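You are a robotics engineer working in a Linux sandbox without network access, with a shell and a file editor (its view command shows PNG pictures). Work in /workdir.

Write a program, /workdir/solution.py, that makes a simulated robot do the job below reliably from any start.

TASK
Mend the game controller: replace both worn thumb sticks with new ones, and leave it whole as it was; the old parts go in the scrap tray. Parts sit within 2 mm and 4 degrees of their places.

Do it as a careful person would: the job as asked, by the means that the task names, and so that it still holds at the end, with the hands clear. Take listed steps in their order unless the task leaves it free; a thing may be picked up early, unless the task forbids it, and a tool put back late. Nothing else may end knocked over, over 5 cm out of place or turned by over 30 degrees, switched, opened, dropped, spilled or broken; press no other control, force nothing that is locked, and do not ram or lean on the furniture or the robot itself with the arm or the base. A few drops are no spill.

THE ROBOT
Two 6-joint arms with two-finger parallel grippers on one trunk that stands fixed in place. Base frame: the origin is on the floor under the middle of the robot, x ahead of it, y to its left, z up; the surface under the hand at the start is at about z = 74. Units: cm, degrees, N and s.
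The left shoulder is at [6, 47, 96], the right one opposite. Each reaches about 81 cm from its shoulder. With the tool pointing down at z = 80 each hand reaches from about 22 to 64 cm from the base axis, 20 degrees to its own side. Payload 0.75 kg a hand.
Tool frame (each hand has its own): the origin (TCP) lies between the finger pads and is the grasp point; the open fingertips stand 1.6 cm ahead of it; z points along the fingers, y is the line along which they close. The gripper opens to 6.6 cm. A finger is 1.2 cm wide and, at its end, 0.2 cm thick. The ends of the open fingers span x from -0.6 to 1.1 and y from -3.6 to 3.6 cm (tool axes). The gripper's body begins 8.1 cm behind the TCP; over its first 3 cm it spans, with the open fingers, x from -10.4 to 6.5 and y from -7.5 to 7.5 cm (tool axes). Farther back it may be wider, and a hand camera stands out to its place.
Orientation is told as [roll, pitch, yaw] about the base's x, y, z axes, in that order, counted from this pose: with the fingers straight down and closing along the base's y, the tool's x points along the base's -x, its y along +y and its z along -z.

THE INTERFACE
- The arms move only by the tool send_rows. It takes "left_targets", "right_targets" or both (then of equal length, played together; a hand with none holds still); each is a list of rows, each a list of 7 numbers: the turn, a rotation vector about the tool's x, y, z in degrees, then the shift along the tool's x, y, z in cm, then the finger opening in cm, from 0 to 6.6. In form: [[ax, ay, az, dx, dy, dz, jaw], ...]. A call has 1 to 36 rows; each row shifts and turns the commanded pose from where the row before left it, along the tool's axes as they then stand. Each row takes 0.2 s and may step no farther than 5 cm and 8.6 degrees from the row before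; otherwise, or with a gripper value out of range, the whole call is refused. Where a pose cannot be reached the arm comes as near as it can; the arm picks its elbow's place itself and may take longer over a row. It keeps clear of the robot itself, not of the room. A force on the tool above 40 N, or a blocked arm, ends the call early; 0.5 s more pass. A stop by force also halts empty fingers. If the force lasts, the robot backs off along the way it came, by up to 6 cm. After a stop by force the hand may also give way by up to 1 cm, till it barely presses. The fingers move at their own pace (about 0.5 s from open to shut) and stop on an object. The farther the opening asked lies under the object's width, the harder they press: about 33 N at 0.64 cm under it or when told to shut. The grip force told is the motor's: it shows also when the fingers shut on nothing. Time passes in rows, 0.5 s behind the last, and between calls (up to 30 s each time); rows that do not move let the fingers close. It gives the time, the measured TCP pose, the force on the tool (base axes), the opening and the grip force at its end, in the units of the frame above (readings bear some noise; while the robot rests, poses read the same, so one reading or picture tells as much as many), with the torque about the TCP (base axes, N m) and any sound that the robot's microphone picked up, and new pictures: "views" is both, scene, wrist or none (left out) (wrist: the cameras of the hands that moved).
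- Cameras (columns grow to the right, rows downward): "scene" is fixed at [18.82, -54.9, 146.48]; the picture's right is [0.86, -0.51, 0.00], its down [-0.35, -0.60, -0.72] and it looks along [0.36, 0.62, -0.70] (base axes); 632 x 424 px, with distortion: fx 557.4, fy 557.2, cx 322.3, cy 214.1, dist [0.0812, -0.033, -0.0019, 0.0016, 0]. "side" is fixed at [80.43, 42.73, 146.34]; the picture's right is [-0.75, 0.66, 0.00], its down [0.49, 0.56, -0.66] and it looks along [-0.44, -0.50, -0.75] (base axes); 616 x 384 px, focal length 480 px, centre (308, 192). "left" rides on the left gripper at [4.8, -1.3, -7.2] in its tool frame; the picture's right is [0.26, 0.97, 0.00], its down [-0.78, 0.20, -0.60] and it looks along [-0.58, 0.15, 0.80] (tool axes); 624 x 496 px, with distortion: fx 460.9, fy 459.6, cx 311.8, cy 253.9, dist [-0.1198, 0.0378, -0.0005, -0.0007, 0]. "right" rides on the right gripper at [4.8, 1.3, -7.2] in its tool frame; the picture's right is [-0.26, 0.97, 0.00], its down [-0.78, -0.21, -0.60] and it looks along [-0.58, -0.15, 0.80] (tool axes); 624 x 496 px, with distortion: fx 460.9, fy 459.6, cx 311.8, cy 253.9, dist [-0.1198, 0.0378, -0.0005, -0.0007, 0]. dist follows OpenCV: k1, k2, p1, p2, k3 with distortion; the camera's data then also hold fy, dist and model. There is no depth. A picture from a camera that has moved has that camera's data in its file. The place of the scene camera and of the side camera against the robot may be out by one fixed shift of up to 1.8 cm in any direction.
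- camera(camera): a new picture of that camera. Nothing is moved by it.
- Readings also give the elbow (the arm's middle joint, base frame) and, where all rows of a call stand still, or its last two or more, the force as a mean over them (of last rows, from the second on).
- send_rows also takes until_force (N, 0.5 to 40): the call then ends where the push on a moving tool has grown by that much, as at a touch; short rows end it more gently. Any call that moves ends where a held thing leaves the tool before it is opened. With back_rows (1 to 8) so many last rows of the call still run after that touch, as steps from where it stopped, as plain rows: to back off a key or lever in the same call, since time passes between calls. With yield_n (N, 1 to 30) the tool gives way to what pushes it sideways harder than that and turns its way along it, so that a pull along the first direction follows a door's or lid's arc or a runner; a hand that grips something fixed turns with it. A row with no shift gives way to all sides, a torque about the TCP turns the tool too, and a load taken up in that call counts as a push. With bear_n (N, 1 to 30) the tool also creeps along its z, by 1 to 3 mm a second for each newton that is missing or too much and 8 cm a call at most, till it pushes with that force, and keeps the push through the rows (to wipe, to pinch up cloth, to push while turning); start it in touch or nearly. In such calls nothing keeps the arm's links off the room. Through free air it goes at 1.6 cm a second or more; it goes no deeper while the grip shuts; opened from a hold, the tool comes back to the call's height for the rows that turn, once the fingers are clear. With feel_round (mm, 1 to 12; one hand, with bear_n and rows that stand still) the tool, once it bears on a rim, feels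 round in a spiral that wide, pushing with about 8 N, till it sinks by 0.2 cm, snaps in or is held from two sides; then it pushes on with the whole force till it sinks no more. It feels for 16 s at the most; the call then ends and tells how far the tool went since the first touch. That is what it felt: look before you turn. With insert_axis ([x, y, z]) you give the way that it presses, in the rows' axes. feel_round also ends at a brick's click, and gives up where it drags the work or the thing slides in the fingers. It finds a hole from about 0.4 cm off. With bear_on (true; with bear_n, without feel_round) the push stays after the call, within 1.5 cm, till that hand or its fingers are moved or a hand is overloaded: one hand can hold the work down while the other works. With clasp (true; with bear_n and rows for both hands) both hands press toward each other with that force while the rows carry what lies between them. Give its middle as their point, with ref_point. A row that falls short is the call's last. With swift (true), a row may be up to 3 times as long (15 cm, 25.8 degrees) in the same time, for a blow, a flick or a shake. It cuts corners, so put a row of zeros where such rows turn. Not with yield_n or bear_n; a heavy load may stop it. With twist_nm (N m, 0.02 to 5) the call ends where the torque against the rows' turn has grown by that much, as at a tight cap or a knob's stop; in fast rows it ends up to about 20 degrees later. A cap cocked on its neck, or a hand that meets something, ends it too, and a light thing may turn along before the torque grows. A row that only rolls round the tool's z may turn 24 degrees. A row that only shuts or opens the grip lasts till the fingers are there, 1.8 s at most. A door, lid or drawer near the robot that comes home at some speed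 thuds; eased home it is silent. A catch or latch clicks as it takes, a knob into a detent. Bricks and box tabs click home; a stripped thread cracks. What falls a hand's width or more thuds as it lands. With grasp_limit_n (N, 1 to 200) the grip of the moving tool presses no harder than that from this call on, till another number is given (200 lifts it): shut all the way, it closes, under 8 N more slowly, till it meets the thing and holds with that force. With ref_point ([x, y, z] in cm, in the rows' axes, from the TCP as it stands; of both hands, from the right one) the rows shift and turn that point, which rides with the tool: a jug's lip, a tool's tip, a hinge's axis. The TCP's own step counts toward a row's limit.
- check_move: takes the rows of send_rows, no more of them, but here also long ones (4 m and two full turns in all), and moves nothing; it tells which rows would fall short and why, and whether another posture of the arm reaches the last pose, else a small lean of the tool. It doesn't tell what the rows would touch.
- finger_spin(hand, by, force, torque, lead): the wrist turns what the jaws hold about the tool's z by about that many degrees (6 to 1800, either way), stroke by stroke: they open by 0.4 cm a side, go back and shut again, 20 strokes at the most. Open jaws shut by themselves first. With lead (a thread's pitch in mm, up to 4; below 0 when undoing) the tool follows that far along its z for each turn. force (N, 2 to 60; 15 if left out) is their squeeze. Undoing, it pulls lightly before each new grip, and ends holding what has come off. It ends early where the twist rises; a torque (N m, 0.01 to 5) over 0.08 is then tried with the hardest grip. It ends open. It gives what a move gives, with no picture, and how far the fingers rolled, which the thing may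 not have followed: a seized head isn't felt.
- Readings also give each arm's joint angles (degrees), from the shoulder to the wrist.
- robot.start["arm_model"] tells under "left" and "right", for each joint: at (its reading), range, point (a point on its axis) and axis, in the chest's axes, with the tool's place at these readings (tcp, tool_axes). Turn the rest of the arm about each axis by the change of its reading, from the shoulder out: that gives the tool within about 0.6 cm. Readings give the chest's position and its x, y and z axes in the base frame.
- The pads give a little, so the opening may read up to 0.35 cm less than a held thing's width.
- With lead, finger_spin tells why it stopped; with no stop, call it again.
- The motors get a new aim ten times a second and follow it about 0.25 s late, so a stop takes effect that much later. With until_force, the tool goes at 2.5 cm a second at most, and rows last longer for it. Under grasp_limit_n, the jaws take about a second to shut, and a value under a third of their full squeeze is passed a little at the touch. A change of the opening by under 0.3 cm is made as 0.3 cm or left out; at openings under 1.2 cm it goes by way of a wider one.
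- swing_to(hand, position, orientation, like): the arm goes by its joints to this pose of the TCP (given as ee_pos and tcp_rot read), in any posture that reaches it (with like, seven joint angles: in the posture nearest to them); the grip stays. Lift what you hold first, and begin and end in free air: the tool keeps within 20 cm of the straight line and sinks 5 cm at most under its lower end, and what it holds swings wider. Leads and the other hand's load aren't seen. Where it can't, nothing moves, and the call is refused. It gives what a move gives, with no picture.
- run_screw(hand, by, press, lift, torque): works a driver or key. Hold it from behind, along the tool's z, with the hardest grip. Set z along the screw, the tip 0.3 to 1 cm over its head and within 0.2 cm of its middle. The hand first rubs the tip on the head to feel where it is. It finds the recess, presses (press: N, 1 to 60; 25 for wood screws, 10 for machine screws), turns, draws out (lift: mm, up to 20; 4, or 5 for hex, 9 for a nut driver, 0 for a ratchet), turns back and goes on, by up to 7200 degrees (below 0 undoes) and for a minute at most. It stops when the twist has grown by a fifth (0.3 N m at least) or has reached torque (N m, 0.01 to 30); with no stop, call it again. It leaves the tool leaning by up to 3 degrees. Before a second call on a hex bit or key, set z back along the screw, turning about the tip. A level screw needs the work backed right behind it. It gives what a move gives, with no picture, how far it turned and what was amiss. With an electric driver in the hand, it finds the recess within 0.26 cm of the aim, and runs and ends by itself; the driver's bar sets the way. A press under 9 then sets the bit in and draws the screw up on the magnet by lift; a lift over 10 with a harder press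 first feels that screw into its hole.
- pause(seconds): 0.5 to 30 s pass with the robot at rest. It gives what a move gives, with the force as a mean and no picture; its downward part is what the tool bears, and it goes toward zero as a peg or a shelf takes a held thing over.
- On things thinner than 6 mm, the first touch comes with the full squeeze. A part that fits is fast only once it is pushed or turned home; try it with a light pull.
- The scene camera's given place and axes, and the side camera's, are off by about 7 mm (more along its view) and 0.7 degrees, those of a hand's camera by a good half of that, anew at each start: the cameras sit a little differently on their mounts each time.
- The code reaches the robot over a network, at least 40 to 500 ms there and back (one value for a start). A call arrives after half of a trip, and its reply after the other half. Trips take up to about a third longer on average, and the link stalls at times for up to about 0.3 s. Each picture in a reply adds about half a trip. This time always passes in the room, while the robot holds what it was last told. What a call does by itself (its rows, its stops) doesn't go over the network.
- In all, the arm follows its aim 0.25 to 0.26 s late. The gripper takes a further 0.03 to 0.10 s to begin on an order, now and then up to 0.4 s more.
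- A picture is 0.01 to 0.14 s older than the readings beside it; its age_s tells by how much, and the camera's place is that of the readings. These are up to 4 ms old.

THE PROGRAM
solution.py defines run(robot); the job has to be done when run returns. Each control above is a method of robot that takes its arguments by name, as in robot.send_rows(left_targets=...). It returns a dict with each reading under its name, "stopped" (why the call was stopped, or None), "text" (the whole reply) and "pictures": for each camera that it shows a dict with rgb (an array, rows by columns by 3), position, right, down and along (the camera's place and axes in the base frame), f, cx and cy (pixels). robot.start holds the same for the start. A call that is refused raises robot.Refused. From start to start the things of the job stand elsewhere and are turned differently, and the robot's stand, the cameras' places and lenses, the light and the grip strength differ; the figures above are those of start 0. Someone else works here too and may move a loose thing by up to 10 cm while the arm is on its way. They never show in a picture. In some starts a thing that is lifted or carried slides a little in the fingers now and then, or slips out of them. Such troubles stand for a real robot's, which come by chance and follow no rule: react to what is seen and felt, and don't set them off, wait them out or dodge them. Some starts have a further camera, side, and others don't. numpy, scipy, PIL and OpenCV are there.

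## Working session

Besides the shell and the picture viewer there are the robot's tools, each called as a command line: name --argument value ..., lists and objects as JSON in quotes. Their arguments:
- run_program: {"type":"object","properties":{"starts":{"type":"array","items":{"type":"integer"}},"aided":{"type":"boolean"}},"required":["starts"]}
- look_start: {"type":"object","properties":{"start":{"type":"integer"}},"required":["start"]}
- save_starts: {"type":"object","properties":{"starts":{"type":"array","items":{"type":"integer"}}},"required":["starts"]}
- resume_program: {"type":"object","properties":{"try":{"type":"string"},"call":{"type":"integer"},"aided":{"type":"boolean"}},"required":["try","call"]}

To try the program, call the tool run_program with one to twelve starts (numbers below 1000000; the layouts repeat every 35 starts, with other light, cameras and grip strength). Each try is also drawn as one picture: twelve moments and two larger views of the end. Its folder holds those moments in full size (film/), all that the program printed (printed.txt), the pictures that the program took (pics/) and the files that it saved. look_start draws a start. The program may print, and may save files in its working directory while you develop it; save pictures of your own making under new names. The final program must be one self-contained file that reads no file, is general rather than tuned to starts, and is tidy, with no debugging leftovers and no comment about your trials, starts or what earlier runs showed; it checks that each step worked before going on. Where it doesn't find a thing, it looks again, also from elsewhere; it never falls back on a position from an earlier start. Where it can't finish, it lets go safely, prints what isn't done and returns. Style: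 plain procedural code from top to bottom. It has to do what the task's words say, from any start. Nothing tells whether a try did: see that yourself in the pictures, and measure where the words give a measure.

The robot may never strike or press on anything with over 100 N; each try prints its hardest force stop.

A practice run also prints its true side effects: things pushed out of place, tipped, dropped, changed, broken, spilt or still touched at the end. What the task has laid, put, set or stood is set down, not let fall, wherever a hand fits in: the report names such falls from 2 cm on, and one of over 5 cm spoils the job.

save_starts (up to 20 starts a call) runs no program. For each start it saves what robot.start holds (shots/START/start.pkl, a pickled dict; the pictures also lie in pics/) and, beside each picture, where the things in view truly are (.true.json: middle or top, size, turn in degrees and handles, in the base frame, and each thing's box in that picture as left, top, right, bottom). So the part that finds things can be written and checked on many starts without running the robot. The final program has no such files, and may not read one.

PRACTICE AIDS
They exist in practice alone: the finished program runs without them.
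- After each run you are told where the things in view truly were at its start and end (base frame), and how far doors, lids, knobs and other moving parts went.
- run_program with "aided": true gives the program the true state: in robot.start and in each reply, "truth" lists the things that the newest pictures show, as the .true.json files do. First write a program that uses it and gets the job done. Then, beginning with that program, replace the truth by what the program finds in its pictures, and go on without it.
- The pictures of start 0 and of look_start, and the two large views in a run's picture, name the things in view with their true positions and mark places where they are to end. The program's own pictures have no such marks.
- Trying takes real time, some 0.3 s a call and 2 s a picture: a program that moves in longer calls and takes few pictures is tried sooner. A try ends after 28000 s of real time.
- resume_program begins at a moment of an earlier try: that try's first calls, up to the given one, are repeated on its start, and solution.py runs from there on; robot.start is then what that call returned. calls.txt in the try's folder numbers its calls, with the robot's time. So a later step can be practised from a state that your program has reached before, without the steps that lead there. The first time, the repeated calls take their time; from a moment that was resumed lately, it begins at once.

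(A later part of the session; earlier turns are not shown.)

```bash
cd /workdir && cat src/h_job.py src/z_dev.py main.py mk.sh
```

```text
# ---------------------------------------------------------------- taking the controller apart

# How far a part rises from its seat before it meets the sticks' caps, and its room round them.
GATE = {"plate": (0.97, 0.11), "retainer": (1.33, 0.06)}


def pop():
    """Pull a gripped part harder, a little at a time, till its catches let go."""
    start = where("left")
    heard = move("left", raised(start, 0.2), step=0.1, touching=True)
    for _ in range(16):
        check_load("left")
        if "pop" in heard or where("left")[2, 3] - start[2, 3] > 1.2:
            say("   POP", _, gap(start, where("left"))[3:], heard)  #DEV
            return
        heard = slide("left", 0.25)
    raise Trouble(f"the {S['left']['load']} does not come loose")


def stir(radius):
    """Circle the fingertips ever wider by turning the hand about its wrist."""
    aim = S["left"]["aim"]
    wrist = carry(aim, (0.36, 0, 21.55))
    turns = [turn(np.degrees((0.1 + radius * t) / 21.55) * np.array([np.cos(20 * t), np.sin(20 * t), 0])) for t in np.linspace(0, 1, 32)]
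    send("left", [frame(R, wrist - R @ wrist) @ aim for R in turns] + [aim] * 2)


def cap_view(picture, T):
    x, y = np.mgrid[-1:1:60j, -1:1:60j]
    points = carry(inv(eye_of(picture)) @ T, np.stack([x, y, 0 * x + 2.39], -1))
    return sample(log_image(picture), project(picture, points)).mean(2)


def caps_stayed(before, after, W, lift):
    """Whether both caps look as they did in their seats, rather than lifted with the part."""
    for name in WORN:
        pattern = cap_view(before, W @ SEAT[name])[12:-12, 12:-12]
        seated, lifted = (cv2.matchTemplate(cap_view(after, raised(W @ SEAT[name], dz)), pattern, cv2.TM_CCOEFF_NORMED).max()
                          for dz in (0, lift))
        say("   CAP", name, seated, lifted)  #DEV
        if lifted > seated:
            return False
    return True


def thread_up(name):
    """Lift the loosened plate or retainer past the caps, which only just fit its openings."""
    gate, room = GATE[name]
    W = S["lying"]["controller"]
    move("left", placing("left", raised(W @ SEAT[name], 0.5)), step=0.3, touching=True)
    for attempt in range(20):
        before = look_at_load("left")
        seen = look(before, "caps on " + name, W, 0.2)
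        W = W if seen is None else seen
        off = inv(W @ SEAT[name]) @ load_of("left")
        say("   UP", attempt, show(off), seen is None)  #DEV
        if attempt and max(abs(off[0, 3]), abs(off[1, 3]) + 2.3 * abs(off[1, 0])) < room * (1 + attempt / 5):
            slide("left", gate + 0.5 - off[2, 3])
            for radius in (0.2, 0.3):
                say("   TRY", show(inv(W @ SEAT[name]) @ load_of("left")))  #DEV
                if (inv(W @ SEAT[name]) @ load_of("left"))[2, 3] < gate + 0.2:
                    stir(radius)
            lift = (inv(W @ SEAT[name]) @ load_of("left"))[2, 3] - gate
            if lift > 0.2:
                slide("left", 0.9 - lift)
                after = take_picture("left")
                lift = (inv(W @ SEAT[name]) @ load_of("left"))[2, 3] - gate
                say("   PASS", lift); truth("worn", "game")  #DEV
                if lift > 0.5 and caps_stayed(before, after, W, lift):
                    slide("left", 3.0 - gate - lift)
                    look_at_load("left")
                    return
        approach("left", placing("left", raised(W @ SEAT[name], gate - 0.22)), gate / 2)
    raise Trouble(f"the {name} does not pass the caps")


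def take_off(name):
    """Pull a part off the controller and lay it on the mat."""
    if name not in S["fitted"]:
        return
    hold()
    W, grip = S["lying"]["controller"], fitting_grip(name)
    obstacles = solids("controller") + holder(W)
    near = level(S["lying"]["tray"], W[2, 3]) if name in WORN else W @ pose(-18, 0)
    spots = free_spots(name, near, yaw_of(W) + np.array([0, -30, 15, -60, -85]), solids() + holder(W))
    spot, value = choose(spots, lambda T: carrying_ease("left", name, grip, W @ SEAT[name], T, obstacles))
    say("PARK", name, show(spot), value)  #DEV
    if value < -2:
        raise Trouble(f"there is no room for the {name}")
    grasp("left", name, grip)
    if S.get("loosened") != name:
        pop()
    S["loosened"] = name
    if name in GATE:
        thread_up(name)
    S["fitted"].remove(name)
    S["lying"][name] = spot
    set_down("left", spot)


# ---------------------------------------------------------------- putting it together

def press_in(name, seat):
    """Line the held part up over its seat, feel it in and press till it snaps."""
    W = S["lying"]["controller"]
    hover = {"plate": 1.9, "retainer": 2.1, "new": 0.45}[kind_of(name)]
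    for attempt in range(7):
        picture = look_at_load("left")
        seen = None if name == "plate" else see(picture, "controller", W, hiding=[(kind_of(name), load_of("left"))])
        W = W if seen is None else seen
        off = inv(W @ seat) @ load_of("left")
        say("   OFF", show(off))  #DEV
        if attempt and abs(off[:2, 3]).max() < 0.06:
            break
        approach("left", placing("left", raised(W @ seat, hover)), -0.8)
    S["lying"]["controller"] = W
    heard = slide("left", -off[2, 3] - 0.3)
    say("   DOWN", show(inv(W @ seat) @ load_of("left")), heard)  #DEV
    for _ in range(3):
        if "snap" in heard:
            break
        heard = feel(10, 3)
        look_at_load("left")
        off = inv(W @ seat) @ load_of("left")
        say("   FELT", show(off), heard[-60:]); truth("face", "retain", "new", "game")  #DEV
        if off[2, 3] < 0.5:
            break
    pushes = 0
    while pushes < 9 and push("left") < 32 and "snap" not in heard:
        pushes += 1
        heard = shove("left", 4)
        say("   PUSH", show(inv(W @ seat) @ load_of("left")), S["reply"]["left_contact_force"], heard)  #DEV
    look_at_load("left"); say("   HOME", show(inv(W @ seat) @ load_of("left"))); truth("face", "retain", "new", "game")  #DEV
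    shove("left", 2 - push("left"))
    return "snap" in heard


def put_on(name):
    """Fetch a part from the mat and snap it into the controller."""
    if name in S["fitted"]:
        return
    W = S["lying"]["controller"]
    if name in NEW:
        lay_ready(name, W, holder(W))
    hold()
    W = S["lying"]["controller"]
    (grip, seat), value = plan_fitting(name, S["lying"][name], W)
    say("FIT", name, show(grip), value)  #DEV
    grasp("left", name, grip)
    carry_over("left", W @ seat)
    if not any(press_in(name, seat) for _ in range(2)):
        raise Trouble(f"the {name} does not snap in")
    S["fitted"].add(name)
    del S["lying"][name]
    release("left")
    inspect()


# ---------------------------------------------------------------- the job

def begin(robot):
    """Set up the state, and measure each hand's camera against its fingers."""
    S.update(robot=robot, left={}, right={}, lying={}, fitted={"plate", "retainer", *WORN}, holding=False,
             far=np.full(GRID.shape[1], 50.0))
    note(robot.start)
    for hand in HANDS:
        arm = S[hand]
        arm.update(aim=read(hand), jaw=6.6, load=None, tilt=np.eye(3), side=np.zeros(6), sag=np.zeros(6), miss=np.zeros(6), play=PLAY)
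    for hand in HANDS:
        S[hand]["eye"], quality = find_fingers(take_picture(hand))
        for place in SWEEP[hand][:3]:
            if quality < 0.7:
                S[hand]["eye"], quality = find_fingers(view_from_above(hand, *place))


def tray_spots():
    tray = S["lying"]["tray"]
    for x, y in ((2.2, 2.2), (-2.2, -2.2), (2.2, -2.2), (-2.2, 2.2)):
        if all(apart(tray @ pose(x, y), S["lying"][name]) > 4 for name in WORN):
            yield from (level(tray @ pose(x, y, 0, yaw), tray[2, 3] + 0.4) for yaw in range(0, 360, 45))


def tray_view(picture, spot):
    """Where to hold a stick, turned as at its spot, for the hand's camera to see most of the tray."""
    hand, tray = picture["hand"], S["lying"]["tray"]

    def worth(T):
        G = placing(hand, T)
        seen = showing(picture, inv(G @ S[hand]["eye"]) @ tray, EDGES["tray"], fingers_in(picture))
        return min(seen.sum(), 120) - 2 * apart(T, spot) + 50 * min(0, ease(hand, G, 2.0, solids(S[hand]["load"])))
    return max((frame(spot[:3, :3], carry(tray, (x, y, 4.6))) for x in range(-8, 9, 2) for y in range(-8, 9, 2)), key=worth)


def in_tray(name):
    return abs((inv(S["lying"]["tray"]) @ S["lying"][name])[:2, 3]).max() < 5.5


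def scrap(name):
    """Set a worn stick down in the tray, handing it on across the mat if need be."""
    if in_tray(name):
        return
    if S["holding"]:
        let_go()
    plan, value = plan_in_stages(name, tray_spots, range(0, 360, 90))
    if value < -2:
        raise Trouble(f"there is no way to get the {name} into the tray")
    hand, grip, spot = plan
    say("SCRAP", name, hand, show(grip), show(spot), value)  #DEV
    use(hand)
    grasp(hand, name, grip)
    tray = S["lying"]["tray"]
    carry_over(hand, tray_view(look_at_load(hand), spot))
    say("   VIEW", show(inv(tray) @ where(hand)), showing(dict(look_at_load(hand)), inv(where(hand) @ S[hand]["eye"]) @ tray, EDGES["tray"], fingers_in(dict(hand=hand, jaw=1.69))).sum())  #DEV
    seen = find(hand, "tray", tray, 2.5, 4)
    set_down(hand, level(seen @ inv(tray) @ spot, seen[2, 3] + 0.4))


def put_back():
    """Lay the controller where it was found."""
    if S["holding"]:
        let_go()
    W, home = S["lying"]["controller"], S["home"]
    free = clearance(carry(home, box_points(SOLID["controller"])), solids("controller")) > 0.5
    if free and (apart(W, home) > 2.5 or twisted(W, home) > 15):
        shift("controller", *plan_shift("controller", [home]))


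def recover():
    """After a mishap: set down what a hand still holds, let go, and look for what was missed."""
    for hand in HANDS:
        name = S[hand]["load"]
        if name in S["fitted"]:
            lower(hand)
            release(hand)
        elif name:
            set_down(hand, S["lying"][name])
        elif (hand == "left" or not S["holding"]) and where(hand)[2, 3] < TABLE + 8:
            release(hand)
    if "missed" in S:
        search(S["missed"])
        del S["missed"]


STEPS = [("find the parts", survey),
         *((f"take the {name} off", take_off, name) for name in ("plate", "retainer", *WORN)),
         *((f"put the {name} on", put_on, name) for name in (*NEW, "retainer", "plate")),
         *((f"put the {name} in the tray", scrap, name) for name in WORN), ("put the controller back", put_back)]


import pickle
np.set_printoptions(suppress=True, precision=2, linewidth=200)
LOG = open("log.txt", "a")
N = [0, 0]
def say(*a):
    print(*a, file=LOG, flush=True)
def show(T):
    return 'None' if T is None else '(%.2f %.2f %.2f | %.1f %.1f yaw %.1f)' % (*T[:3, 3], *lean_of(T)[:2], yaw_of(T))
def trace(hand, r):
    extra = [l[:140] for l in r['text'].split('\n') if not l.startswith(('left_', 'right_', 'chest', 'time_s', 'left joints', 'right joints'))]
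    g = gap(read(hand), S[hand]['aim'])
    say('  t=%.1f' % r['time_s'], hand[0], show(where(hand)), 'F', r[hand + '_contact_force'], 'jaw', r[hand + '_gripper_width'], 'lag', g[3:], *extra)
    S.setdefault('log', []).append(dict(h=hand, aim=S[hand]['aim'], r={k: v for k, v in r.items() if k != 'pictures'}))
def report(hand, G, heard):
    say('      miss', gap(G, where(hand))[3:], 'sag', S[hand]['sag'])
def shown(pic, kind, T, solids, own, fits):
    N[0] += 1; W = eye_of(pic) @ T
    say('  see#%d' % N[0], pic['hand'][0], kind, *['%d/%d' % f[1:] for f in fits], show(W), 'hand in it', show(inv(W) @ where(pic['hand'], pic['read'])))
    if S.get('quiet'): return
    im = pic['rgb'][:, :, ::-1].copy(); E = EDGES[kind]; E = E[showing(pic, T, E, [*solids, *((T, B) for B in own)])]
    if len(E):
        q, n, ok = nearest_edges(pic, T, E, 3); uv = project(pic, carry(T, E[:, :3])); ok &= norm(q - uv, axis=1) < 1.2
        for (u, v), g in zip(uv, ok): cv2.circle(im, (int(u * 8), int(v * 8)), 8, (0, 255, 0) if g else (0, 0, 255), -1, cv2.LINE_AA, 3)
    cv2.imwrite('see%03d_%s.jpg' % (N[0], kind), im)
def truth(*names, r=None):
    for t in (r or S.get('truth', {})).get('truth', []):
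        if any(n in t['name'] for n in names): say('   TRUTH', t['name'], t.get('centre'), t['yaw'], t.get('tilt'), t.get('foot_top_z'))
def true_poses(name, r=None):
    return [pose(*t['centre'][:2], t['foot_top_z'][0], t['yaw']) for t in (r or S['robot'].start)['truth'] if name in t['name'] and 'centre' in t]
def save(name, **k):
    say('SAVED', name, 't', S['reply']['time_s'])
    S['reply'] = {a: b for a, b in S['reply'].items() if a != 'pictures'}
    pickle.dump(({a: b for a, b in S.items() if a not in ('robot', 'truth')}, k), open(name + '.pkl', 'wb'))
def restore(robot, blob):
    import base64
    s, k = pickle.loads(base64.b64decode(blob)); S.update(s); S.update(robot=robot); return k
def count(robot): pass
def dump(pictures):
    for n, T in S['lying'].items(): say('LYING', n, show(T))
    pickle.dump([{k: v for k, v in p.items() if k != 'log'} for p in pictures], open('survey.pkl', 'wb'))


def attempt(step, *arguments):
    """Do a step; after a mishap, put things right and try it again."""
    for tries in range(6):
        try:
            if tries:
                recover()
            step(*arguments)
            return True
        except Trouble as trouble:
            print(trouble); say("TROUBLE", trouble); take_picture("left"); truth("")
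    return False


def run(robot):
    if "BLOB" in globals():
        first = restore(robot, BLOB)["next"]
    else:
        begin(robot); first = 0
    for k, (words, *step) in list(enumerate(STEPS))[first:LAST]:
        say("=====", k, words)
        if not attempt(*step):
            print("Not done:", words)
            break
        save("s%d" % (k + 1), next=k + 1)
    if S["holding"]:
        let_go()
    for hand in HANDS:
        travel(hand, REST[hand], 6.6)
LAST = 99
#!/bin/bash
# mk.sh main.py [state.pkl] : dev build
cd /workdir
cat src/[a-y]_*.py src/z_dev.py $1 > solution.py
if [ -n "$2" ]; then python3 - "$2" >> solution.py <<'P'
import sys,pickle,base64
s,k=pickle.load(open(sys.argv[1],'rb'));s.pop('log',None)
print('BLOB=%r'%base64.b64encode(pickle.dumps((s,k))))
P
fi
python3 -c "import solution"
```

```bash
cd /workdir && ./mk.sh main.py && cat sm.py lg.sh
```

```text
# per-step one-line summary of runs
import sys,re,glob
for d in sorted(sum((glob.glob(g) for g in sys.argv[1:]),[])):
    L=open(d+'/log.txt').read().split('=====')[1:];out=[]
    for s in L:
        k=s.split()[0];c=lambda w:len(re.findall(w,s))
        o=k+':'+''.join('%s%d'%(a,c(w)) for a,w in (('s','\nSHIFT'),('u','  UP '),('p','  PASS '),('o','  OFF '),('f','  FELT '),('h','  PUSH '),('T','TROUBLE'),('R','out of reach'),('X','stopped')) if c(w))
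        fits=[max(int(a)/max(int(b),50) for a,b in re.findall(r'(\d+)/(\d+)',l)) for l in s.split('\n') if 'see#' in l]
        if k!='0' and sum(f<.62 for f in fits): o+='v%d'%sum(f<.62 for f in fits)
        F=[max(abs(float(x)) for x in m.split(',')) for m in re.findall(r'l \(.*F \[(.*?)\]',s)]
        if F and max(F)>25: o+='F%d'%max(F)
        out.append(o)
    print(d[5:],*[o for o in out if o[-1]!=':'])
#!/bin/bash
# lg.sh run-dir : short log
grep -v "^  t=\|^      miss\|see#\|TRUTH\|^SAVED\|^FINGERS" $1/log.txt | cut -c1-${2:-150}
```

run_program --starts '[153,189,108,111]' --aided true

```text
start 153: the program ran to its end; ended at 798 s after 426 calls; force stops 0; side effects: none; picture: runs/033_start153/film.png
truly, at the start (base frame, cm): game controller middle [52.1, 23.2, 75.1], turned -16.0 degrees; new thumb stick middle [41.1, 5.3, 75.3], turned -42.0 degrees; new thumb stick middle [51.6, 7.2, 75.3], turned 138.0 degrees; stick retainer middle [52.7, 25.3, 75.7], turned -16.0 degrees; controller faceplate middle [52.8, 25.5, 76.1], turned -16.0 degrees; worn thumb stick middle [50.5, 25.9, 76.6], turned -16.0 degrees; worn thumb stick middle [54.9, 24.6, 76.6], turned -16.0 degrees; scrap top [53.8, -12.0, 74.4], turned -90.0 degrees; phone frame middle [37.6, 51.0, 75.4], turned -90.0 degrees; flat battery middle [46.8, 51.0, 75.4], turned -90.0 degrees; scrap tray middle [53.8, -12.0, 75.4], turned -90.0 degrees; large parts rest middle [46.8, 51.0, 74.9], turned -90.0 degrees; phone back shell middle [56.0, 51.0, 75.5], turned -90.0 degrees; cloth tray middle [46.8, -35.0, 75.1], turned -90.0 degrees; controller leaflet middle [77.4, 17.8, 87.3], turned -83.0 degrees
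truly, at the end (base frame, cm): game controller middle [52.2, 22.7, 75.1], turned -15.0 degrees; new thumb stick middle [50.5, 25.3, 76.6], turned -14.0 degrees; new thumb stick middle [54.9, 24.1, 76.6], turned -15.0 degrees; stick retainer middle [52.7, 24.7, 75.7], turned -14.0 degrees; controller faceplate middle [52.8, 25.0, 76.1], turned -15.0 degrees; worn thumb stick middle [55.8, -13.9, 75.7], turned -135.0 degrees; worn thumb stick middle [51.1, -10.7, 75.7], turned -90.0 degrees; scrap top [53.8, -12.0, 74.4], turned -90.0 degrees; cloth tray middle [46.8, -35.0, 75.1], turned -90.0 degrees; phone frame middle [37.6, 51.0, 75.4], turned -90.0 degrees; flat battery middle [46.8, 51.0, 75.4], turned -90.0 degrees; large parts rest middle [46.8, 51.0, 74.9], turned -90.0 degrees; phone back shell middle [56.0, 51.0, 75.5], turned -90.0 degrees; scrap tray middle [53.8, -12.0, 75.4], turned -90.0 degrees

start 189: the program ran to its end; ended at 923 s after 491 calls; force stops 0; side effects: none; picture: runs/033_start189/film.png
truly, at the start (base frame, cm): game controller middle [48.5, 15.0, 75.1], turned -61.0 degrees; new thumb stick middle [56.5, 27.7, 75.3], turned 156.0 degrees; new thumb stick middle [57.7, 32.8, 75.3], turned -177.0 degrees; controller faceplate middle [50.6, 16.1, 76.1], turned -61.0 degrees; worn thumb stick middle [49.2, 18.0, 76.6], turned -61.0 degrees; worn thumb stick middle [51.5, 14.0, 76.6], turned -61.0 degrees; scrap top [58.8, -12.0, 74.4], turned -90.0 degrees; phone frame middle [42.6, 51.0, 75.4], turned -90.0 degrees; flat battery middle [51.8, 51.0, 75.4], turned -90.0 degrees; large parts rest middle [51.8, 51.0, 74.9], turned -90.0 degrees; scrap tray middle [58.8, -12.0, 75.4], turned -90.0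 degrees; phone back shell middle [61.0, 51.0, 75.5], turned -90.0 degrees
truly, at the end (base frame, cm): game controller middle [48.1, 14.7, 75.1], turned -59.0 degrees; new thumb stick middle [51.1, 13.9, 76.7], turned 121.0 degrees; new thumb stick middle [48.6, 17.8, 76.6], turned -58.0 degrees; stick retainer middle [49.9, 15.8, 75.8], turned -60.0 degrees; controller faceplate middle [50.1, 16.0, 76.1], turned -58.0 degrees; worn thumb stick middle [56.3, -14.0, 75.7], turned -135.0 degrees; worn thumb stick middle [61.1, -9.9, 75.7], turned -45.0 degrees; scrap top [58.8, -12.0, 74.4], turned -90.0 degrees; phone frame middle [42.6, 51.0, 75.4], turned -90.0 degrees; cloth tray middle [51.8, -35.0, 75.1], turned -90.0 degrees; flat battery middle [51.8, 51.0, 75.4], turned -90.0 degrees; large parts rest middle [51.8, 51.0, 74.9], turned -90.0 degrees; phone back shell middle [61.0, 51.0, 75.5], turned -90.0 degrees; scrap tray middle [58.8, -12.0, 75.4], turned -90.0 degrees
the new 1 is not where it was
the new 2 is not where it was

start 108: the program ran to its end; ended at 692 s after 401 calls; force stops 0; side effects: none; picture: runs/033_start108/film.png
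truly, at the start (base frame, cm): game controller middle [37.9, -3.3, 75.1], turned -113.0 degrees; new thumb stick middle [46.8, 11.5, 75.3], turned 81.0 degrees; new thumb stick middle [50.0, 18.8, 75.3], turned 73.0 degrees; stick retainer middle [39.8, -4.1, 75.7], turned -113.0 degrees; controller faceplate middle [40.1, -4.2, 76.1], turned -113.0 degrees; worn thumb stick middle [40.7, -2.0, 76.6], turned -113.0 degrees; worn thumb stick middle [38.9, -6.2, 76.6], turned -113.0 degrees; scrap top [55.1, 0.3, 74.4], turned 9.0 degrees; scrap tray middle [55.1, 0.3, 75.4], turned 9.0 degrees; phone frame middle [37.6, 46.0, 75.4], turned -90.0 degrees; flat battery middle [46.8, 46.0, 75.4], turned -90.0 degrees
truly, at the end (base frame, cm): game controller middle [37.8, -3.1, 75.1], turned -113.0 degrees; new thumb stick middle [40.7, -1.8, 76.6], turned 68.0 degrees; new thumb stick middle [38.9, -6.0, 76.6], turned 67.0 degrees; stick retainer middle [39.8, -3.9, 75.7], turned -112.0 degrees; controller faceplate middle [40.1, -4.0, 76.1], turned -113.0 degrees; worn thumb stick middle [56.9, 2.6, 75.7], turned -82.0 degrees; worn thumb stick middle [52.5, 2.1, 75.7], turned -36.0 degrees; scrap top [55.1, 0.3, 74.4], turned 9.0 degrees; phone frame middle [37.6, 46.0, 75.4], turned -90.0 degrees; cloth tray middle [46.8, -40.0, 75.1], turned -90.0 degrees; flat battery middle [46.8, 46.0, 75.4], turned -90.0 degrees; large parts rest middle [46.8, 46.0, 74.9], turned -90.0 degrees; phone back shell middle [56.0, 46.0, 75.5], turned -90.0 degrees
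the controller slipped out of the fingers

start 111: the program ran to its end; ended at 643 s after 352 calls; force stops 0; side effects: none; picture: runs/033_start111/film.png
truly, at the start (base frame, cm): game controller middle [38.5, 15.2, 75.1], turned -35.0 degrees; new thumb stick middle [46.1, 30.7, 75.3], turned -22.0 degrees; new thumb stick middle [29.7, 37.2, 75.3], turned -138.0 degrees; stick retainer middle [39.7, 17.0, 75.7], turned -35.0 degrees; controller faceplate middle [39.9, 17.2, 76.1], turned -35.0 degrees; worn thumb stick middle [37.8, 18.3, 76.6], turned -35.0 degrees; worn thumb stick middle [41.6, 15.6, 76.6], turned -35.0 degrees; scrap top [43.8, -7.0, 74.4], turned -90.0 degrees; scrap tray middle [43.8, -7.0, 75.4], turned -90.0 degrees; flat battery middle [36.8, 56.0, 75.4], turned -90.0 degrees; large parts rest middle [36.8, 56.0, 74.9], turned -90.0 degrees; phone back shell middle [46.0, 56.0, 75.5], turned -90.0 degrees; phone frame middle [27.6, 56.0, 75.4], turned -90.0 degrees; cloth tray middle [36.8, -30.0, 75.1], turned -90.0 degrees; controller leaflet middle [68.1, 11.5, 87.3], turned -81.0 degrees
truly, at the end (base frame, cm): game controller middle [38.0, 15.3, 75.1], turned -37.0 degrees; new thumb stick middle [41.1, 15.6, 76.6], turned 143.0 degrees; new thumb stick middle [37.5, 18.4, 76.6], turned -36.0 degrees; stick retainer middle [39.3, 17.0, 75.7], turned -37.0 degrees; controller faceplate middle [39.5, 17.3, 76.1], turned -36.0 degrees; worn thumb stick middle [46.5, -9.5, 75.7], turned -135.0 degrees; worn thumb stick middle [41.0, -4.6, 75.7], turned -136.0 degrees; scrap top [43.9, -7.2, 74.4], turned -90.0 degrees; cloth tray middle [36.8, -30.0, 75.1], turned -90.0 degrees; large parts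 rest middle [36.8, 56.0, 74.9], turned -90.0 degrees; phone back shell middle [46.0, 56.0, 75.5], turned -90.0 degrees; scrap tray middle [43.9, -7.2, 75.4], turned -90.0 degrees
```

```bash
cd /workdir && python3 sm.py 'runs/033*' && ./lg.sh runs/033_start189 170
```

```text
033_start108 1:s1u4p1v1 2:u4p1 5:o5f1X1 6:o2f1X1 7:o3f1X1 8:o6f1h4 10:v2 11:s2T1X1
033_start111 1:s1u2p1 2:u4p1 5:o4f1h2 6:o4f1h4 7:o5f1X1 8:o4f1h3 11:s1
033_start153 1:s3u2p1v3 2:u4p1F25 5:o5f1X1 6:o3f1h3 7:o4f1X1v4 8:o4f1h2 9:s1v3 10:s1v4 11:s1
033_start189 1:s2u3p1v1 2:u6p1v4 5:o7f1h3T1v4 6:s1o7f1T1X1v4 7:o7f1X1v1 8:o5f1h3 9:s1v5 10:s1 11:s1v1
===== 0 find the parts
LYING tray (59.07 -12.26 74.00 | -0.0 0.0 yaw 3.0)
LYING controller (49.92 15.61 74.00 | -0.0 0.0 yaw -64.3)
LYING new 1 (59.74 31.83 74.00 | -0.0 0.0 yaw -179.2)
LYING new 2 (58.14 26.59 74.00 | -0.0 0.0 yaw 153.7)
===== 1 take the plate off
WORK (49.92 15.61 74.00 | -0.0 0.0 yaw -64.3) -> (48.50 14.50 74.00 | -0.0 0.0 yaw -92.0) 0.5469713020192741
SHIFT new 1 left (0.00 0.00 0.95 | -10.0 17.3 yaw 30.0) (59.74 31.83 74.00 | -0.0 0.0 yaw -179.2) -> (57.50 32.50 74.00 | -0.0 0.0 yaw -122.0) 0.23061889768135957
   GRASPED new 1 1.72 (0.00 -0.03 0.82 | -10.0 17.2 yaw 30.2)
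SHIFT controller left (0.00 0.00 0.60 | -0.0 -20.0 yaw 180.0) (49.92 15.61 74.00 | -0.0 0.0 yaw -64.3) -> (48.50 14.50 74.00 | -0.0 0.0 yaw -92.0) 1.3985184162586144
   GRASPED controller 5.36 (0.08 0.08 0.70 | 0.2 -20.2 yaw -179.8)
PARK plate (45.50 32.50 73.51 | -0.0 0.0 yaw -177.5) 1.0873678526185866
   GRASPED plate 5.3 (0.08 0.01 0.50 | 0.3 -20.1 yaw 179.8)
   POP 2 [-0.14  0.09  0.48] heard: pop
   UP 0 (0.06 0.01 0.55 | 0.0 -0.1 yaw 0.1) False
   UP 1 (0.26 0.01 0.84 | 0.3 -0.1 yaw -0.0) False
   UP 2 (0.13 -0.05 0.74 | -0.1 0.1 yaw 1.3) False
   TRY (0.10 -0.12 1.40 | -0.2 0.1 yaw 1.0)
   TRY (0.10 -0.12 1.40 | -0.2 0.1 yaw 1.0)
   PASS 0.785453733173411
   CAP worn 1 0.9656391 0.821593
   CAP worn 2 0.98059094 0.8237084
===== 2 take the retainer off
PARK retainer (57.50 17.50 73.50 | -0.0 0.0 yaw -92.8) 1.3065987969248019
   GRASPED retainer 3.59 (-0.05 -0.11 0.32 | -0.1 -20.0 yaw -179.8)
   POP 0 [-0.03  0.08  0.28] heard: pop
   UP 0 (-0.10 0.05 0.40 | 0.6 -0.1 yaw 0.1) False
   UP 1 (-0.11 -0.09 0.98 | 0.4 0.1 yaw -0.1) False
   UP 2 (-0.05 0.19 1.17 | 0.4 -0.1 yaw 0.0) False
   UP 3 (-0.08 -0.15 1.13 | -0.1 0.3 yaw -0.3) True
   UP 4 (-0.05 0.12 1.20 | 0.0 -0.0 yaw 0.3) False
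   UP 5 (0.01 -0.02 1.09 | 0.4 0.1 yaw 0.1) False
   TRY (-0.05 -0.06 1.82 | 0.3 0.1 yaw 0.1)
   TRY (-0.05 -0.06 1.82 | 0.3 0.1 yaw 0.1)
   PASS 0.7849475834758532
   CAP worn 1 0.9513252 0.7269407
   CAP worn 2 0.95510453 0.8523455
===== 3 take the worn 1 off
PARK worn 1 (36.50 17.50 73.40 | -0.0 0.0 yaw -92.5) 0.03364980337006607
   GRASPED worn 1 1.66 (0.06 0.01 0.98 | 0.1 -20.0 yaw 179.8)
   POP 1 [-0.08  0.07  0.8 ] heard: pop
===== 4 take the worn 2 off
PARK worn 2 (65.00 26.50 73.50 | -0.0 0.0 yaw -77.1) 0.12755306399675703
   GRASPED worn 2 1.69 (0.07 -0.06 0.91 | -0.3 -20.3 yaw 179.9)
   POP 4 [-0.11  0.02  0.7 ] heard: pop
===== 5 put the new 1 on
FIT new 1 (0.00 0.00 0.95 | -0.0 -20.0 yaw 180.0) 0.9071816108754833
TROUBLE the new 1 is not where it was
FIT new 1 (0.00 0.00 0.95 | 10.0 17.3 yaw -30.0) 0.7945962005232337
   GRASPED new 1 1.69 (-0.01 0.12 0.95 | 9.8 17.2 yaw -30.3)
   OFF (-0.18 0.61 3.75 | -0.5 -0.1 yaw -1.4)
   OFF (-0.01 -0.10 0.47 | -0.8 0.2 yaw 0.2)
   OFF (0.08 0.05 0.60 | -0.1 -0.2 yaw -0.2)
   OFF (0.17 0.31 0.24 | 0.4 -0.6 yaw -0.5)
   OFF (-0.08 -0.19 0.32 | 0.5 -0.2 yaw 0.1)
   OFF (-0.19 -0.13 0.51 | -0.7 0.1 yaw 0.3)
   OFF (0.07 -0.07 0.44 | -0.4 -0.1 yaw -0.0)
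   DOWN (-0.07 -0.06 0.11 | -0.4 0.1 yaw -0.2) 
   FELT (-0.12 -0.02 0.04 | -1.1 1.5 yaw 1.0) 
   PUSH (-0.11 0.00 0.04 | -1.2 1.6 yaw 0.6) [3.4, -2.3, 10.9] 
   PUSH (-0.10 0.01 0.02 | -1.2 1.6 yaw 0.6) [3.3, -3.1, 17.0] 
   PUSH (-0.12 0.00 -0.07 | -1.2 1.6 yaw 0.7) [0.8, -0.7, 17.6] heard: snap
   HOME (-0.12 -0.00 -0.07 | -1.2 1.7 yaw 0.7)
===== 6 put the new 2 on
FIT new 2 (0.00 0.00 0.95 | 10.0 17.3 yaw -30.0) 1.758725604973547
TROUBLE the new 2 is not where it was
SHIFT new 2 left (0.00 0.00 0.95 | -10.0 -17.3 yaw 150.0) (60.97 38.92 74.00 | -0.0 0.0 yaw 44.1) -> (60.50 32.50 74.00 | -0.0 0.0 yaw 88.4) 1.2684544146779988
   GRASPED new 2 1.69 (-0.01 0.03 1.06 | -10.1 -17.4 yaw 149.7)
FIT new 2 (0.00 0.00 0.95 | 0.0 20.0 yaw -0.0) 2.784776676009141
   GRASPED new 2 1.69 (-0.02 -0.04 0.88 | -0.3 20.0 yaw 0.3)
   OFF (0.13 -0.56 3.75 | -0.5 3.3 yaw 1.9)
   OFF (0.11 0.19 0.78 | -0.4 -0.4 yaw -0.2)
   OFF (-0.14 -0.13 0.67 | -0.4 0.4 yaw -0.2)
   OFF (-0.13 -0.16 0.74 | -0.6 0.3 yaw 0.1)
   OFF (0.14 0.09 0.35 | 0.2 0.0 yaw 0.1)
   OFF (-0.05 -0.06 0.76 | -0.9 1.9 yaw -0.1)
   OFF (-0.03 -0.02 0.44 | -0.1 0.3 yaw 0.0)
   DOWN (-0.04 -0.03 0.05 | -0.2 0.5 yaw 0.2) 
   FELT (-0.04 -0.00 -0.08 | -0.2 0.5 yaw 0.2) heard: snap
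   HOME (-0.04 -0.00 -0.08 | -0.1 0.4 yaw 0.2)
===== 7 put the retainer on
FIT retainer (0.00 0.00 0.35 | -0.0 -20.0 yaw 180.0) 1.3065987969248076
   GRASPED retainer 3.59 (0.13 0.04 0.35 | -0.0 -20.1 yaw 179.8)
   OFF (0.25 0.36 3.68 | 1.3 -0.1 yaw -0.1)
   OFF (0.10 0.05 2.20 | 0.3 0.3 yaw 0.1)
   OFF (0.22 -0.12 2.17 | 0.3 0.4 yaw -0.2)
   OFF (-0.20 -0.12 1.84 | -1.0 -0.1 yaw 0.1)
   OFF (0.23 0.15 2.39 | 1.0 -0.1 yaw -0.1)
   OFF (-0.09 -0.17 1.75 | -0.8 -0.2 yaw 0.0)
   OFF (0.25 0.24 2.35 | 0.9 -0.1 yaw -0.3)
   DOWN (0.09 -0.00 -0.05 | -0.3 -0.2 yaw 0.3) 
   FELT (0.10 -0.04 -0.19 | -1.0 0.7 yaw 0.1) heard: snap
   HOME (0.10 -0.04 -0.19 | -1.0 0.8 yaw 0.1)
===== 8 put the plate on
FIT plate (0.00 0.00 0.50 | -0.0 -20.0 yaw 180.0) 1.0873678526185813
   GRASPED plate 5.3 (-0.03 -0.04 0.58 | 0.2 -20.3 yaw 179.8)
   OFF (-0.04 0.04 3.56 | 0.1 -0.1 yaw -0.3)
   OFF (0.03 0.07 2.13 | 0.3 -0.1 yaw -0.0)
   OFF (0.06 -0.01 1.97 | 0.2 0.1 yaw 0.1)
   OFF (-0.08 -0.10 1.70 | -0.4 0.2 yaw -0.1)
   OFF (-0.02 -0.01 1.88 | -0.1 0.1 yaw -0.0)
   DOWN (0.04 0.21 0.30 | 0.2 -0.1 yaw 0.4) 
   FELT (0.13 0.11 -0.07 | 0.5 0.6 yaw -1.0) 
   PUSH (0.15 0.12 -0.06 | 0.7 0.6 yaw -0.9) [-1.4, -1.5, 13.7] 
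   PUSH (0.15 0.12 -0.09 | 0.7 0.6 yaw -0.8) [-2.4, 0.0, 16.1] 
   PUSH (0.15 0.13 -0.15 | 0.3 0.7 yaw -0.9) [-6.8, 1.9, 18.4] heard: snap
   HOME (0.15 0.14 -0.11 | 1.1 0.7 yaw -0.9)
===== 9 put the worn 1 in the tray
SHIFT worn 1 left (0.00 0.00 0.95 | -17.3 10.0 yaw 60.0) (36.58 17.41 73.75 | -0.4 -0.4 yaw -92.4) -> (39.50 -0.50 74.00 | -0.0 0.0 yaw 0.0) 0.903057979268139
   GRASPED worn 1 1.66 (-0.13 0.08 0.81 | -17.3 10.2 yaw 60.0)
SCRAP worn 1 right (0.00 0.00 1.10 | 35.0 -0.0 yaw -90.0) (61.16 -9.95 74.40 | -0.0 0.0 yaw -42.0) 0.20062162506832593
   GRASPED worn 1 1.69 (-0.02 0.07 1.03 | 34.8 0.1 yaw -89.9)
   VIEW (4.03 -1.27 6.26 | 24.5 -22.7 yaw -134.7) 106
===== 10 put the worn 2 in the tray
SHIFT worn 2 left (0.00 0.00 0.95 | 20.0 -0.0 yaw -90.0) (64.92 26.19 73.42 | 0.0 0.7 yaw -76.5) -> (39.50 -0.50 74.00 | -0.0 0.0 yaw -90.0) 1.6507347600954425
   GRASPED worn 2 1.66 (0.12 0.06 0.88 | 20.1 -0.2 yaw -89.9)
SCRAP worn 2 right (0.00 0.00 0.95 | 17.3 10.0 yaw -60.0) (56.49 -14.52 74.23 | -0.0 0.0 yaw -132.5) 0.2628091298481485
   GRASPED worn 2 1.69 (0.01 0.00 0.82 | 17.6 9.9 yaw -60.0)
   VIEW (1.95 -7.96 5.47 | -7.1 -21.5 yaw 164.4) 120
===== 11 put the controller back
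SHIFT controller left (0.00 0.00 0.60 | -0.0 -20.0 yaw 180.0) (49.50 14.71 73.48 | 0.0 0.0 yaw -91.7) -> (49.92 15.61 74.00 | -0.0 0.0 yaw -64.3) 1.255064388340693
   GRASPED controller 5.36 (0.07 -0.05 0.52 | -0.5 -20.1 yaw -179.9)
```

```bash
cd /workdir && grep -n -B25 -A25 TROUBLE runs/033_start108/log.txt | cut -c1-200
```

```text
665-  t=587.7 l (56.63 2.43 75.56 | -34.9 -5.4 yaw 98.3) F [-9.3, 7.6, 0.9] jaw 3.19 lag [0.47 0.29 0.1 ]
666-  t=589.8 l (56.47 2.44 79.77 | -34.6 -5.1 yaw 98.2) F [1.2, -0.2, -3.2] jaw 3.19 lag [ 0.81 -0.01  2.11]
667-      miss [-0.16  0.   -0.29] sag [ 0.24 -0.77 -0.14  0.97 -0.15  0.14]
668-  see#132 l worn 121/154 (56.63 2.51 74.32 | 0.1 0.4 yaw -81.3) hand in it (0.03 -0.21 5.45 | 0.1 -35.2 yaw 179.4)
669-SAVED s11 t 589.8
670-===== 11 put the controller back
671-SHIFT controller right (0.00 0.00 0.60 | 0.0 20.0 yaw 180.0) (41.23 1.56 73.93 | 0.0 0.0 yaw -100.8) -> (39.96 -4.40 74.00 | -0.0 0.0 yaw -112.6) 1.2871303713259028
672-  t=594.5 l (33.77 35.45 99.17 | -20.3 2.5 yaw 79.8) F [5.9, -1.9, 1.6] jaw 6.59 lag [0.12 0.15 0.32]
673-      miss [-0.23  0.45  0.17] sag [-0.16 -0.37 -0.54  1.18 -0.01 -0.26]
674-  t=602.5 r (40.88 1.55 79.79 | 19.2 -3.1 yaw 79.7) F [-7.4, -7.5, 1.8] jaw 6.61 lag [ 0.27 -0.16 -0.91]
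675-  t=603.8 r (41.04 1.64 79.02 | 19.2 -3.2 yaw 79.7) F [-1.9, -2.0, 2.3] jaw 6.61 lag [ 0.11 -0.25 -0.14]
676-      miss [-0.19  0.08 -0.51] sag [ 0.09 -0.49  0.05 -0.22 -0.18 -0.06]
677-  see#133 r controller 201/217 (41.49 1.90 74.33 | 1.1 -1.6 yaw -101.1) hand in it (0.22 -0.28 4.71 | -1.8 18.0 yaw -179.5)
678-  t=606.8 r (41.31 1.90 76.99 | 19.6 -3.7 yaw 79.1) F [0.0, -0.3, 1.8] jaw 6.61 lag [-0.24 -0.11 -0.24]
679-      miss [-0.05  0.1  -0.13] sag [ 0.09 -0.49  0.05 -0.22 -0.18 -0.06]
680-  see#134 r controller 207/219 (41.37 1.76 74.34 | -0.0 -0.0 yaw -101.1) hand in it (-0.13 -0.07 2.65 | -0.1 20.0 yaw -179.8)
681-  t=609.6 r (41.41 1.85 74.95 | 19.8 -3.9 yaw 79.1) F [-3.7, -4.8, 2.0] jaw 6.61 lag [-0.04  0.18  0.1 ]
682-      miss [0.05 0.09 0.01] sag [ 0.09 -0.49  0.05 -0.22 -0.18 -0.06]
683-  t=611.1 r (41.35 1.91 74.96 | 19.8 -3.8 yaw 79.5) F [-1.2, -2.9, 3.6] jaw 5.36 lag [0.02 0.12 0.09]
684-   GRASPED controller 5.36 (-0.14 -0.04 0.62 | -0.1 20.2 yaw -179.4)
685-  see#135 r controller 201/224 (41.33 1.80 74.34 | -0.1 0.0 yaw -100.6) hand in it (-0.11 -0.01 0.62 | 0.1 20.2 yaw -179.9)
686-  t=613.8 r (41.20 1.84 78.10 | 19.2 -3.2 yaw 79.8) F [-0.9, -1.3, 0.6] jaw 0.0 lag [0.3  0.58 2.  ] stopped in row 6 (right hand): the held thing left the tool; the commanded pose is now the meas
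687-      miss [-0.15 -0.07 -0.65] sag [ 0.09 -0.49  0.05 -0.22 -0.18 -0.06]
688-  t=615.5 r (39.89 -4.08 79.03 | 19.0 -8.1 yaw 68.1) F [5.9, 7.4, -3.0] jaw 0.0 lag [ 0.35 -0.18  0.6 ]
689-      miss [-0.11  0.22  0.27] sag [-0.   -0.35 -0.01 -0.27 -0.06  0.11]
690:TROUBLE the controller slipped out of the fingers
691-   TRUTH game controller [38.6, 1.3, 75.1] -102.0 0 [74.0, 76.1]
692-   TRUTH new thumb stick [41.2, 3.1, 76.6] 79.0 0 [75.3, 77.8]
693-   TRUTH new thumb stick [40.2, -1.4, 76.6] 78.0 0 [75.3, 77.8]
694-   TRUTH stick retainer [40.7, 0.9, 75.7] -101.0 0 [75.3, 76.1]
695-   TRUTH controller faceplate [41.0, 0.8, 76.1] -102.0 0 [75.4, 76.7]
696-   TRUTH worn thumb stick [56.9, 2.6, 75.7] -82.0 0 [74.4, 76.9]
697-   TRUTH worn thumb stick [52.5, 2.1, 75.7] -36.0 0 [74.4, 76.9]
698-   TRUTH scrap None 9.0 None None
699-   TRUTH scrap tray [55.1, 0.3, 75.4] 9.0 0 [74.0, 76.8]
700-   TRUTH phone frame [37.6, 46.0, 75.4] -90.0 0 [75.1, 75.7]
701-   TRUTH flat battery [46.8, 46.0, 75.4] -90.0 0 [75.1, 75.6]
702-   TRUTH large parts rest [46.8, 46.0, 74.9] -90.0 0 [74.0, 75.8]
703-   TRUTH phone back shell [56.0, 46.0, 75.5] -90.0 0 [75.1, 75.9]
704-   TRUTH cloth tray [46.8, -40.0, 75.1] -90.0 0 [74.0, 76.2]
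705-   TRUTH controller leaflet [77.7, 9.8, 87.3] -101.0 0 [74.0, 100.5]
706-  t=617.3 r (39.86 -4.21 79.04 | 19.2 -8.3 yaw 68.0) F [3.7, 4.0, -3.9] jaw 3.2 lag [ 0.37 -0.05  0.59]
707-  t=619.4 r (39.74 -4.30 83.33 | 19.2 -8.2 yaw 67.9) F [0.0, 0.5, -4.1] jaw 3.2 lag [0.59 0.2  1.28]
708-      miss [-0.12 -0.09 -0.21] sag [-0.01 -0.33 -0.23 -0.34  0.12  0.15]
709-  t=627.5 r (39.91 -10.32 102.17 | 31.8 5.4 yaw -80.0) F [7.8, 4.8, 1.6] jaw 6.61 lag [ 0.01 -0.12  0.45]
710-  t=628.8 r (39.90 -10.33 102.14 | 32.0 5.3 yaw -80.1) F [6.5, 5.2, 1.5] jaw 6.61 lag [ 0.02 -0.11  0.48]
711-      miss [ 0.05 -0.15  0.14] sag [ 0.11 -0.16 -0.43 -0.5   0.24  0.33]
712-  t=631.3 r (39.99 -14.08 102.18 | 31.8 5.5 yaw -79.7) F [6.2, 3.7, 0.5] jaw 6.61 lag [-0.07 -0.13  0.31]
713-      miss [-0.01 -0.08  0.18] sag [ 0.19 -0.07 -0.47 -0.62  0.2   0.55]
714-  t=634.8 r (33.93 -34.68 99.21 | 20.7 3.2 yaw -79.8) F [5.9, 2.1, 1.4] jaw 6.61 lag [-0.02 -0.53  0.05]
715-      miss [-0.07  0.32  0.21] sag [ 0.18  0.07 -0.55 -1.01  0.26  0.72]
```

```bash
cd /workdir && grep -n "=====\|TRUTH new\|TRUTH stick\|HOME\|heard" runs/033_start189/log.txt | cut -c1-170 | sed -n 14,80p; ls runs/033_start189 | head -20; cat runs/033_start189/printed.txt
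```

```text
334:  t=314.9 l (48.63 16.98 76.62 | -20.3 1.4 yaw 87.7) F [7.5, -3.5, -4.4] jaw 1.69 lag [-0.04 -0.04  0.81] heard: pop
335:   POP 4 [-0.11  0.02  0.7 ] heard: pop
352:===== 5 put the new 1 on
362:   TRUTH new thumb stick [56.5, 27.7, 75.3] 156.0 0 [74.0, 76.5]
363:   TRUTH new thumb stick [62.2, 38.7, 75.3] -134.0 0 [74.0, 76.5]
440:   TRUTH new thumb stick [49.6, 12.7, 76.7] 95.0 2 [75.4, 78.0]
441:   TRUTH new thumb stick [62.2, 38.7, 75.3] -134.0 0 [74.0, 76.5]
447:  t=410.1 l (49.17 12.64 75.71 | -17.8 9.2 yaw 59.3) F [0.8, -0.7, 17.6] jaw 1.66 lag [-1.12  1.08 -2.43] heard: snap
448:   PUSH (-0.12 0.00 -0.07 | -1.2 1.6 yaw 0.7) [0.8, -0.7, 17.6] heard: snap
450:   HOME (-0.12 -0.00 -0.07 | -1.2 1.7 yaw 0.7)
452:   TRUTH new thumb stick [49.5, 12.7, 76.6] 94.0 2 [75.3, 77.9]
453:   TRUTH new thumb stick [62.2, 38.7, 75.3] -134.0 0 [74.0, 76.5]
457:  t=415.9 l (48.23 13.48 79.10 | -15.9 11.4 yaw 58.6) F [-0.7, 0.0, -3.1] jaw 3.17 lag [ 1.11 -0.55  2.23] heard: pop
463:===== 6 put the new 2 on
473:   TRUTH new thumb stick [49.6, 12.7, 76.7] 94.0 1 [75.5, 78.0]
474:   TRUTH new thumb stick [62.2, 38.7, 75.3] -134.0 0 [74.0, 76.5]
475:   TRUTH stick retainer [58.4, 17.6, 74.4] -88.0 0 [74.0, 74.8]
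573:  t=524.7 l (49.01 17.01 75.90 | -15.7 1.1 yaw 86.3) F [2.8, -1.5, 2.6] jaw 1.64 lag [-0.37  0.37 -0.96] the left tool went since the first touch: [0.03, 0.03, -0.13]
575:   FELT (-0.04 -0.00 -0.08 | -0.2 0.5 yaw 0.2) heard: snap
577:   TRUTH new thumb stick [49.7, 12.6, 76.7] 94.0 1 [75.4, 78.0]
578:   TRUTH new thumb stick [49.4, 17.2, 76.6] -87.0 2 [75.3, 77.9]
579:   TRUTH stick retainer [58.4, 17.6, 74.4] -88.0 0 [74.0, 74.8]
582:   HOME (-0.04 -0.00 -0.08 | -0.1 0.4 yaw 0.2)
584:   TRUTH new thumb stick [49.7, 12.6, 76.7] 94.0 1 [75.4, 78.0]
585:   TRUTH new thumb stick [49.4, 17.2, 76.6] -87.0 2 [75.3, 77.9]
586:   TRUTH stick retainer [58.4, 17.6, 74.4] -88.0 0 [74.0, 74.8]
596:===== 7 put the retainer on
655:  t=583.0 l (49.08 14.59 74.94 | -21.6 1.1 yaw 87.7) F [-0.9, 1.3, 3.0] jaw 3.59 lag [-0.58  0.74 -0.98] the left tool went since the first touch: [0.01, 0.01, -0.11]
657:   FELT (0.10 -0.04 -0.19 | -1.0 0.7 yaw 0.1) heard: snap
659:   TRUTH new thumb stick [49.8, 12.7, 76.7] 94.0 1 [75.4, 78.0]
660:   TRUTH new thumb stick [49.5, 17.2, 76.6] -86.0 1 [75.3, 77.9]
661:   TRUTH stick retainer [49.7, 15.0, 75.8] -86.0 1 [75.3, 76.3]
664:   HOME (0.10 -0.04 -0.19 | -1.0 0.8 yaw 0.1)
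666:   TRUTH new thumb stick [49.8, 12.7, 76.7] 94.0 1 [75.4, 78.0]
667:   TRUTH new thumb stick [49.5, 17.2, 76.6] -87.0 1 [75.3, 77.9]
668:   TRUTH stick retainer [49.7, 15.0, 75.8] -86.0 1 [75.3, 76.3]
671:  t=591.4 l (49.24 14.63 74.98 | -21.7 0.8 yaw 87.9) F [1.8, -1.2, -0.1] jaw 4.5 lag [-0.79  0.27  0.06] heard: pop
678:===== 8 put the plate on
724:   TRUTH new thumb stick [49.8, 12.7, 76.7] 94.0 0 [75.4, 77.9]
725:   TRUTH new thumb stick [49.5, 17.3, 76.6] -86.0 0 [75.3, 77.8]
726:   TRUTH stick retainer [49.6, 15.0, 75.8] -86.0 0 [75.4, 76.3]
732:  t=657.8 l (49.43 14.80 75.21 | -20.9 0.4 yaw 88.6) F [-6.8, 1.9, 18.4] jaw 5.3 lag [-2.36  1.61 -3.04] heard: snap
733:   PUSH (0.15 0.13 -0.15 | 0.3 0.7 yaw -0.9) [-6.8, 1.9, 18.4] heard: snap
735:   HOME (0.15 0.14 -0.11 | 1.1 0.7 yaw -0.9)
737:   TRUTH new thumb stick [49.8, 12.7, 76.7] 94.0 0 [75.4, 77.9]
738:   TRUTH new thumb stick [49.5, 17.3, 76.6] -86.0 0 [75.3, 77.8]
739:   TRUTH stick retainer [49.6, 15.0, 75.8] -86.0 0 [75.4, 76.3]
749:===== 9 put the worn 1 in the tray
836:===== 10 put the worn 2 in the tray
913:===== 11 put the controller back
calls.txt
film
film.png
log.txt
pics
printed.txt
s1.pkl
s10.pkl
s11.pkl
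s12.pkl
s2.pkl
s3.pkl
s4.pkl
s5.pkl
s6.pkl
s7.pkl
s8.pkl
s9.pkl
see001_tray.jpg
see002_controller.jpg
the new 1 is not where it was
the new 2 is not where it was
```

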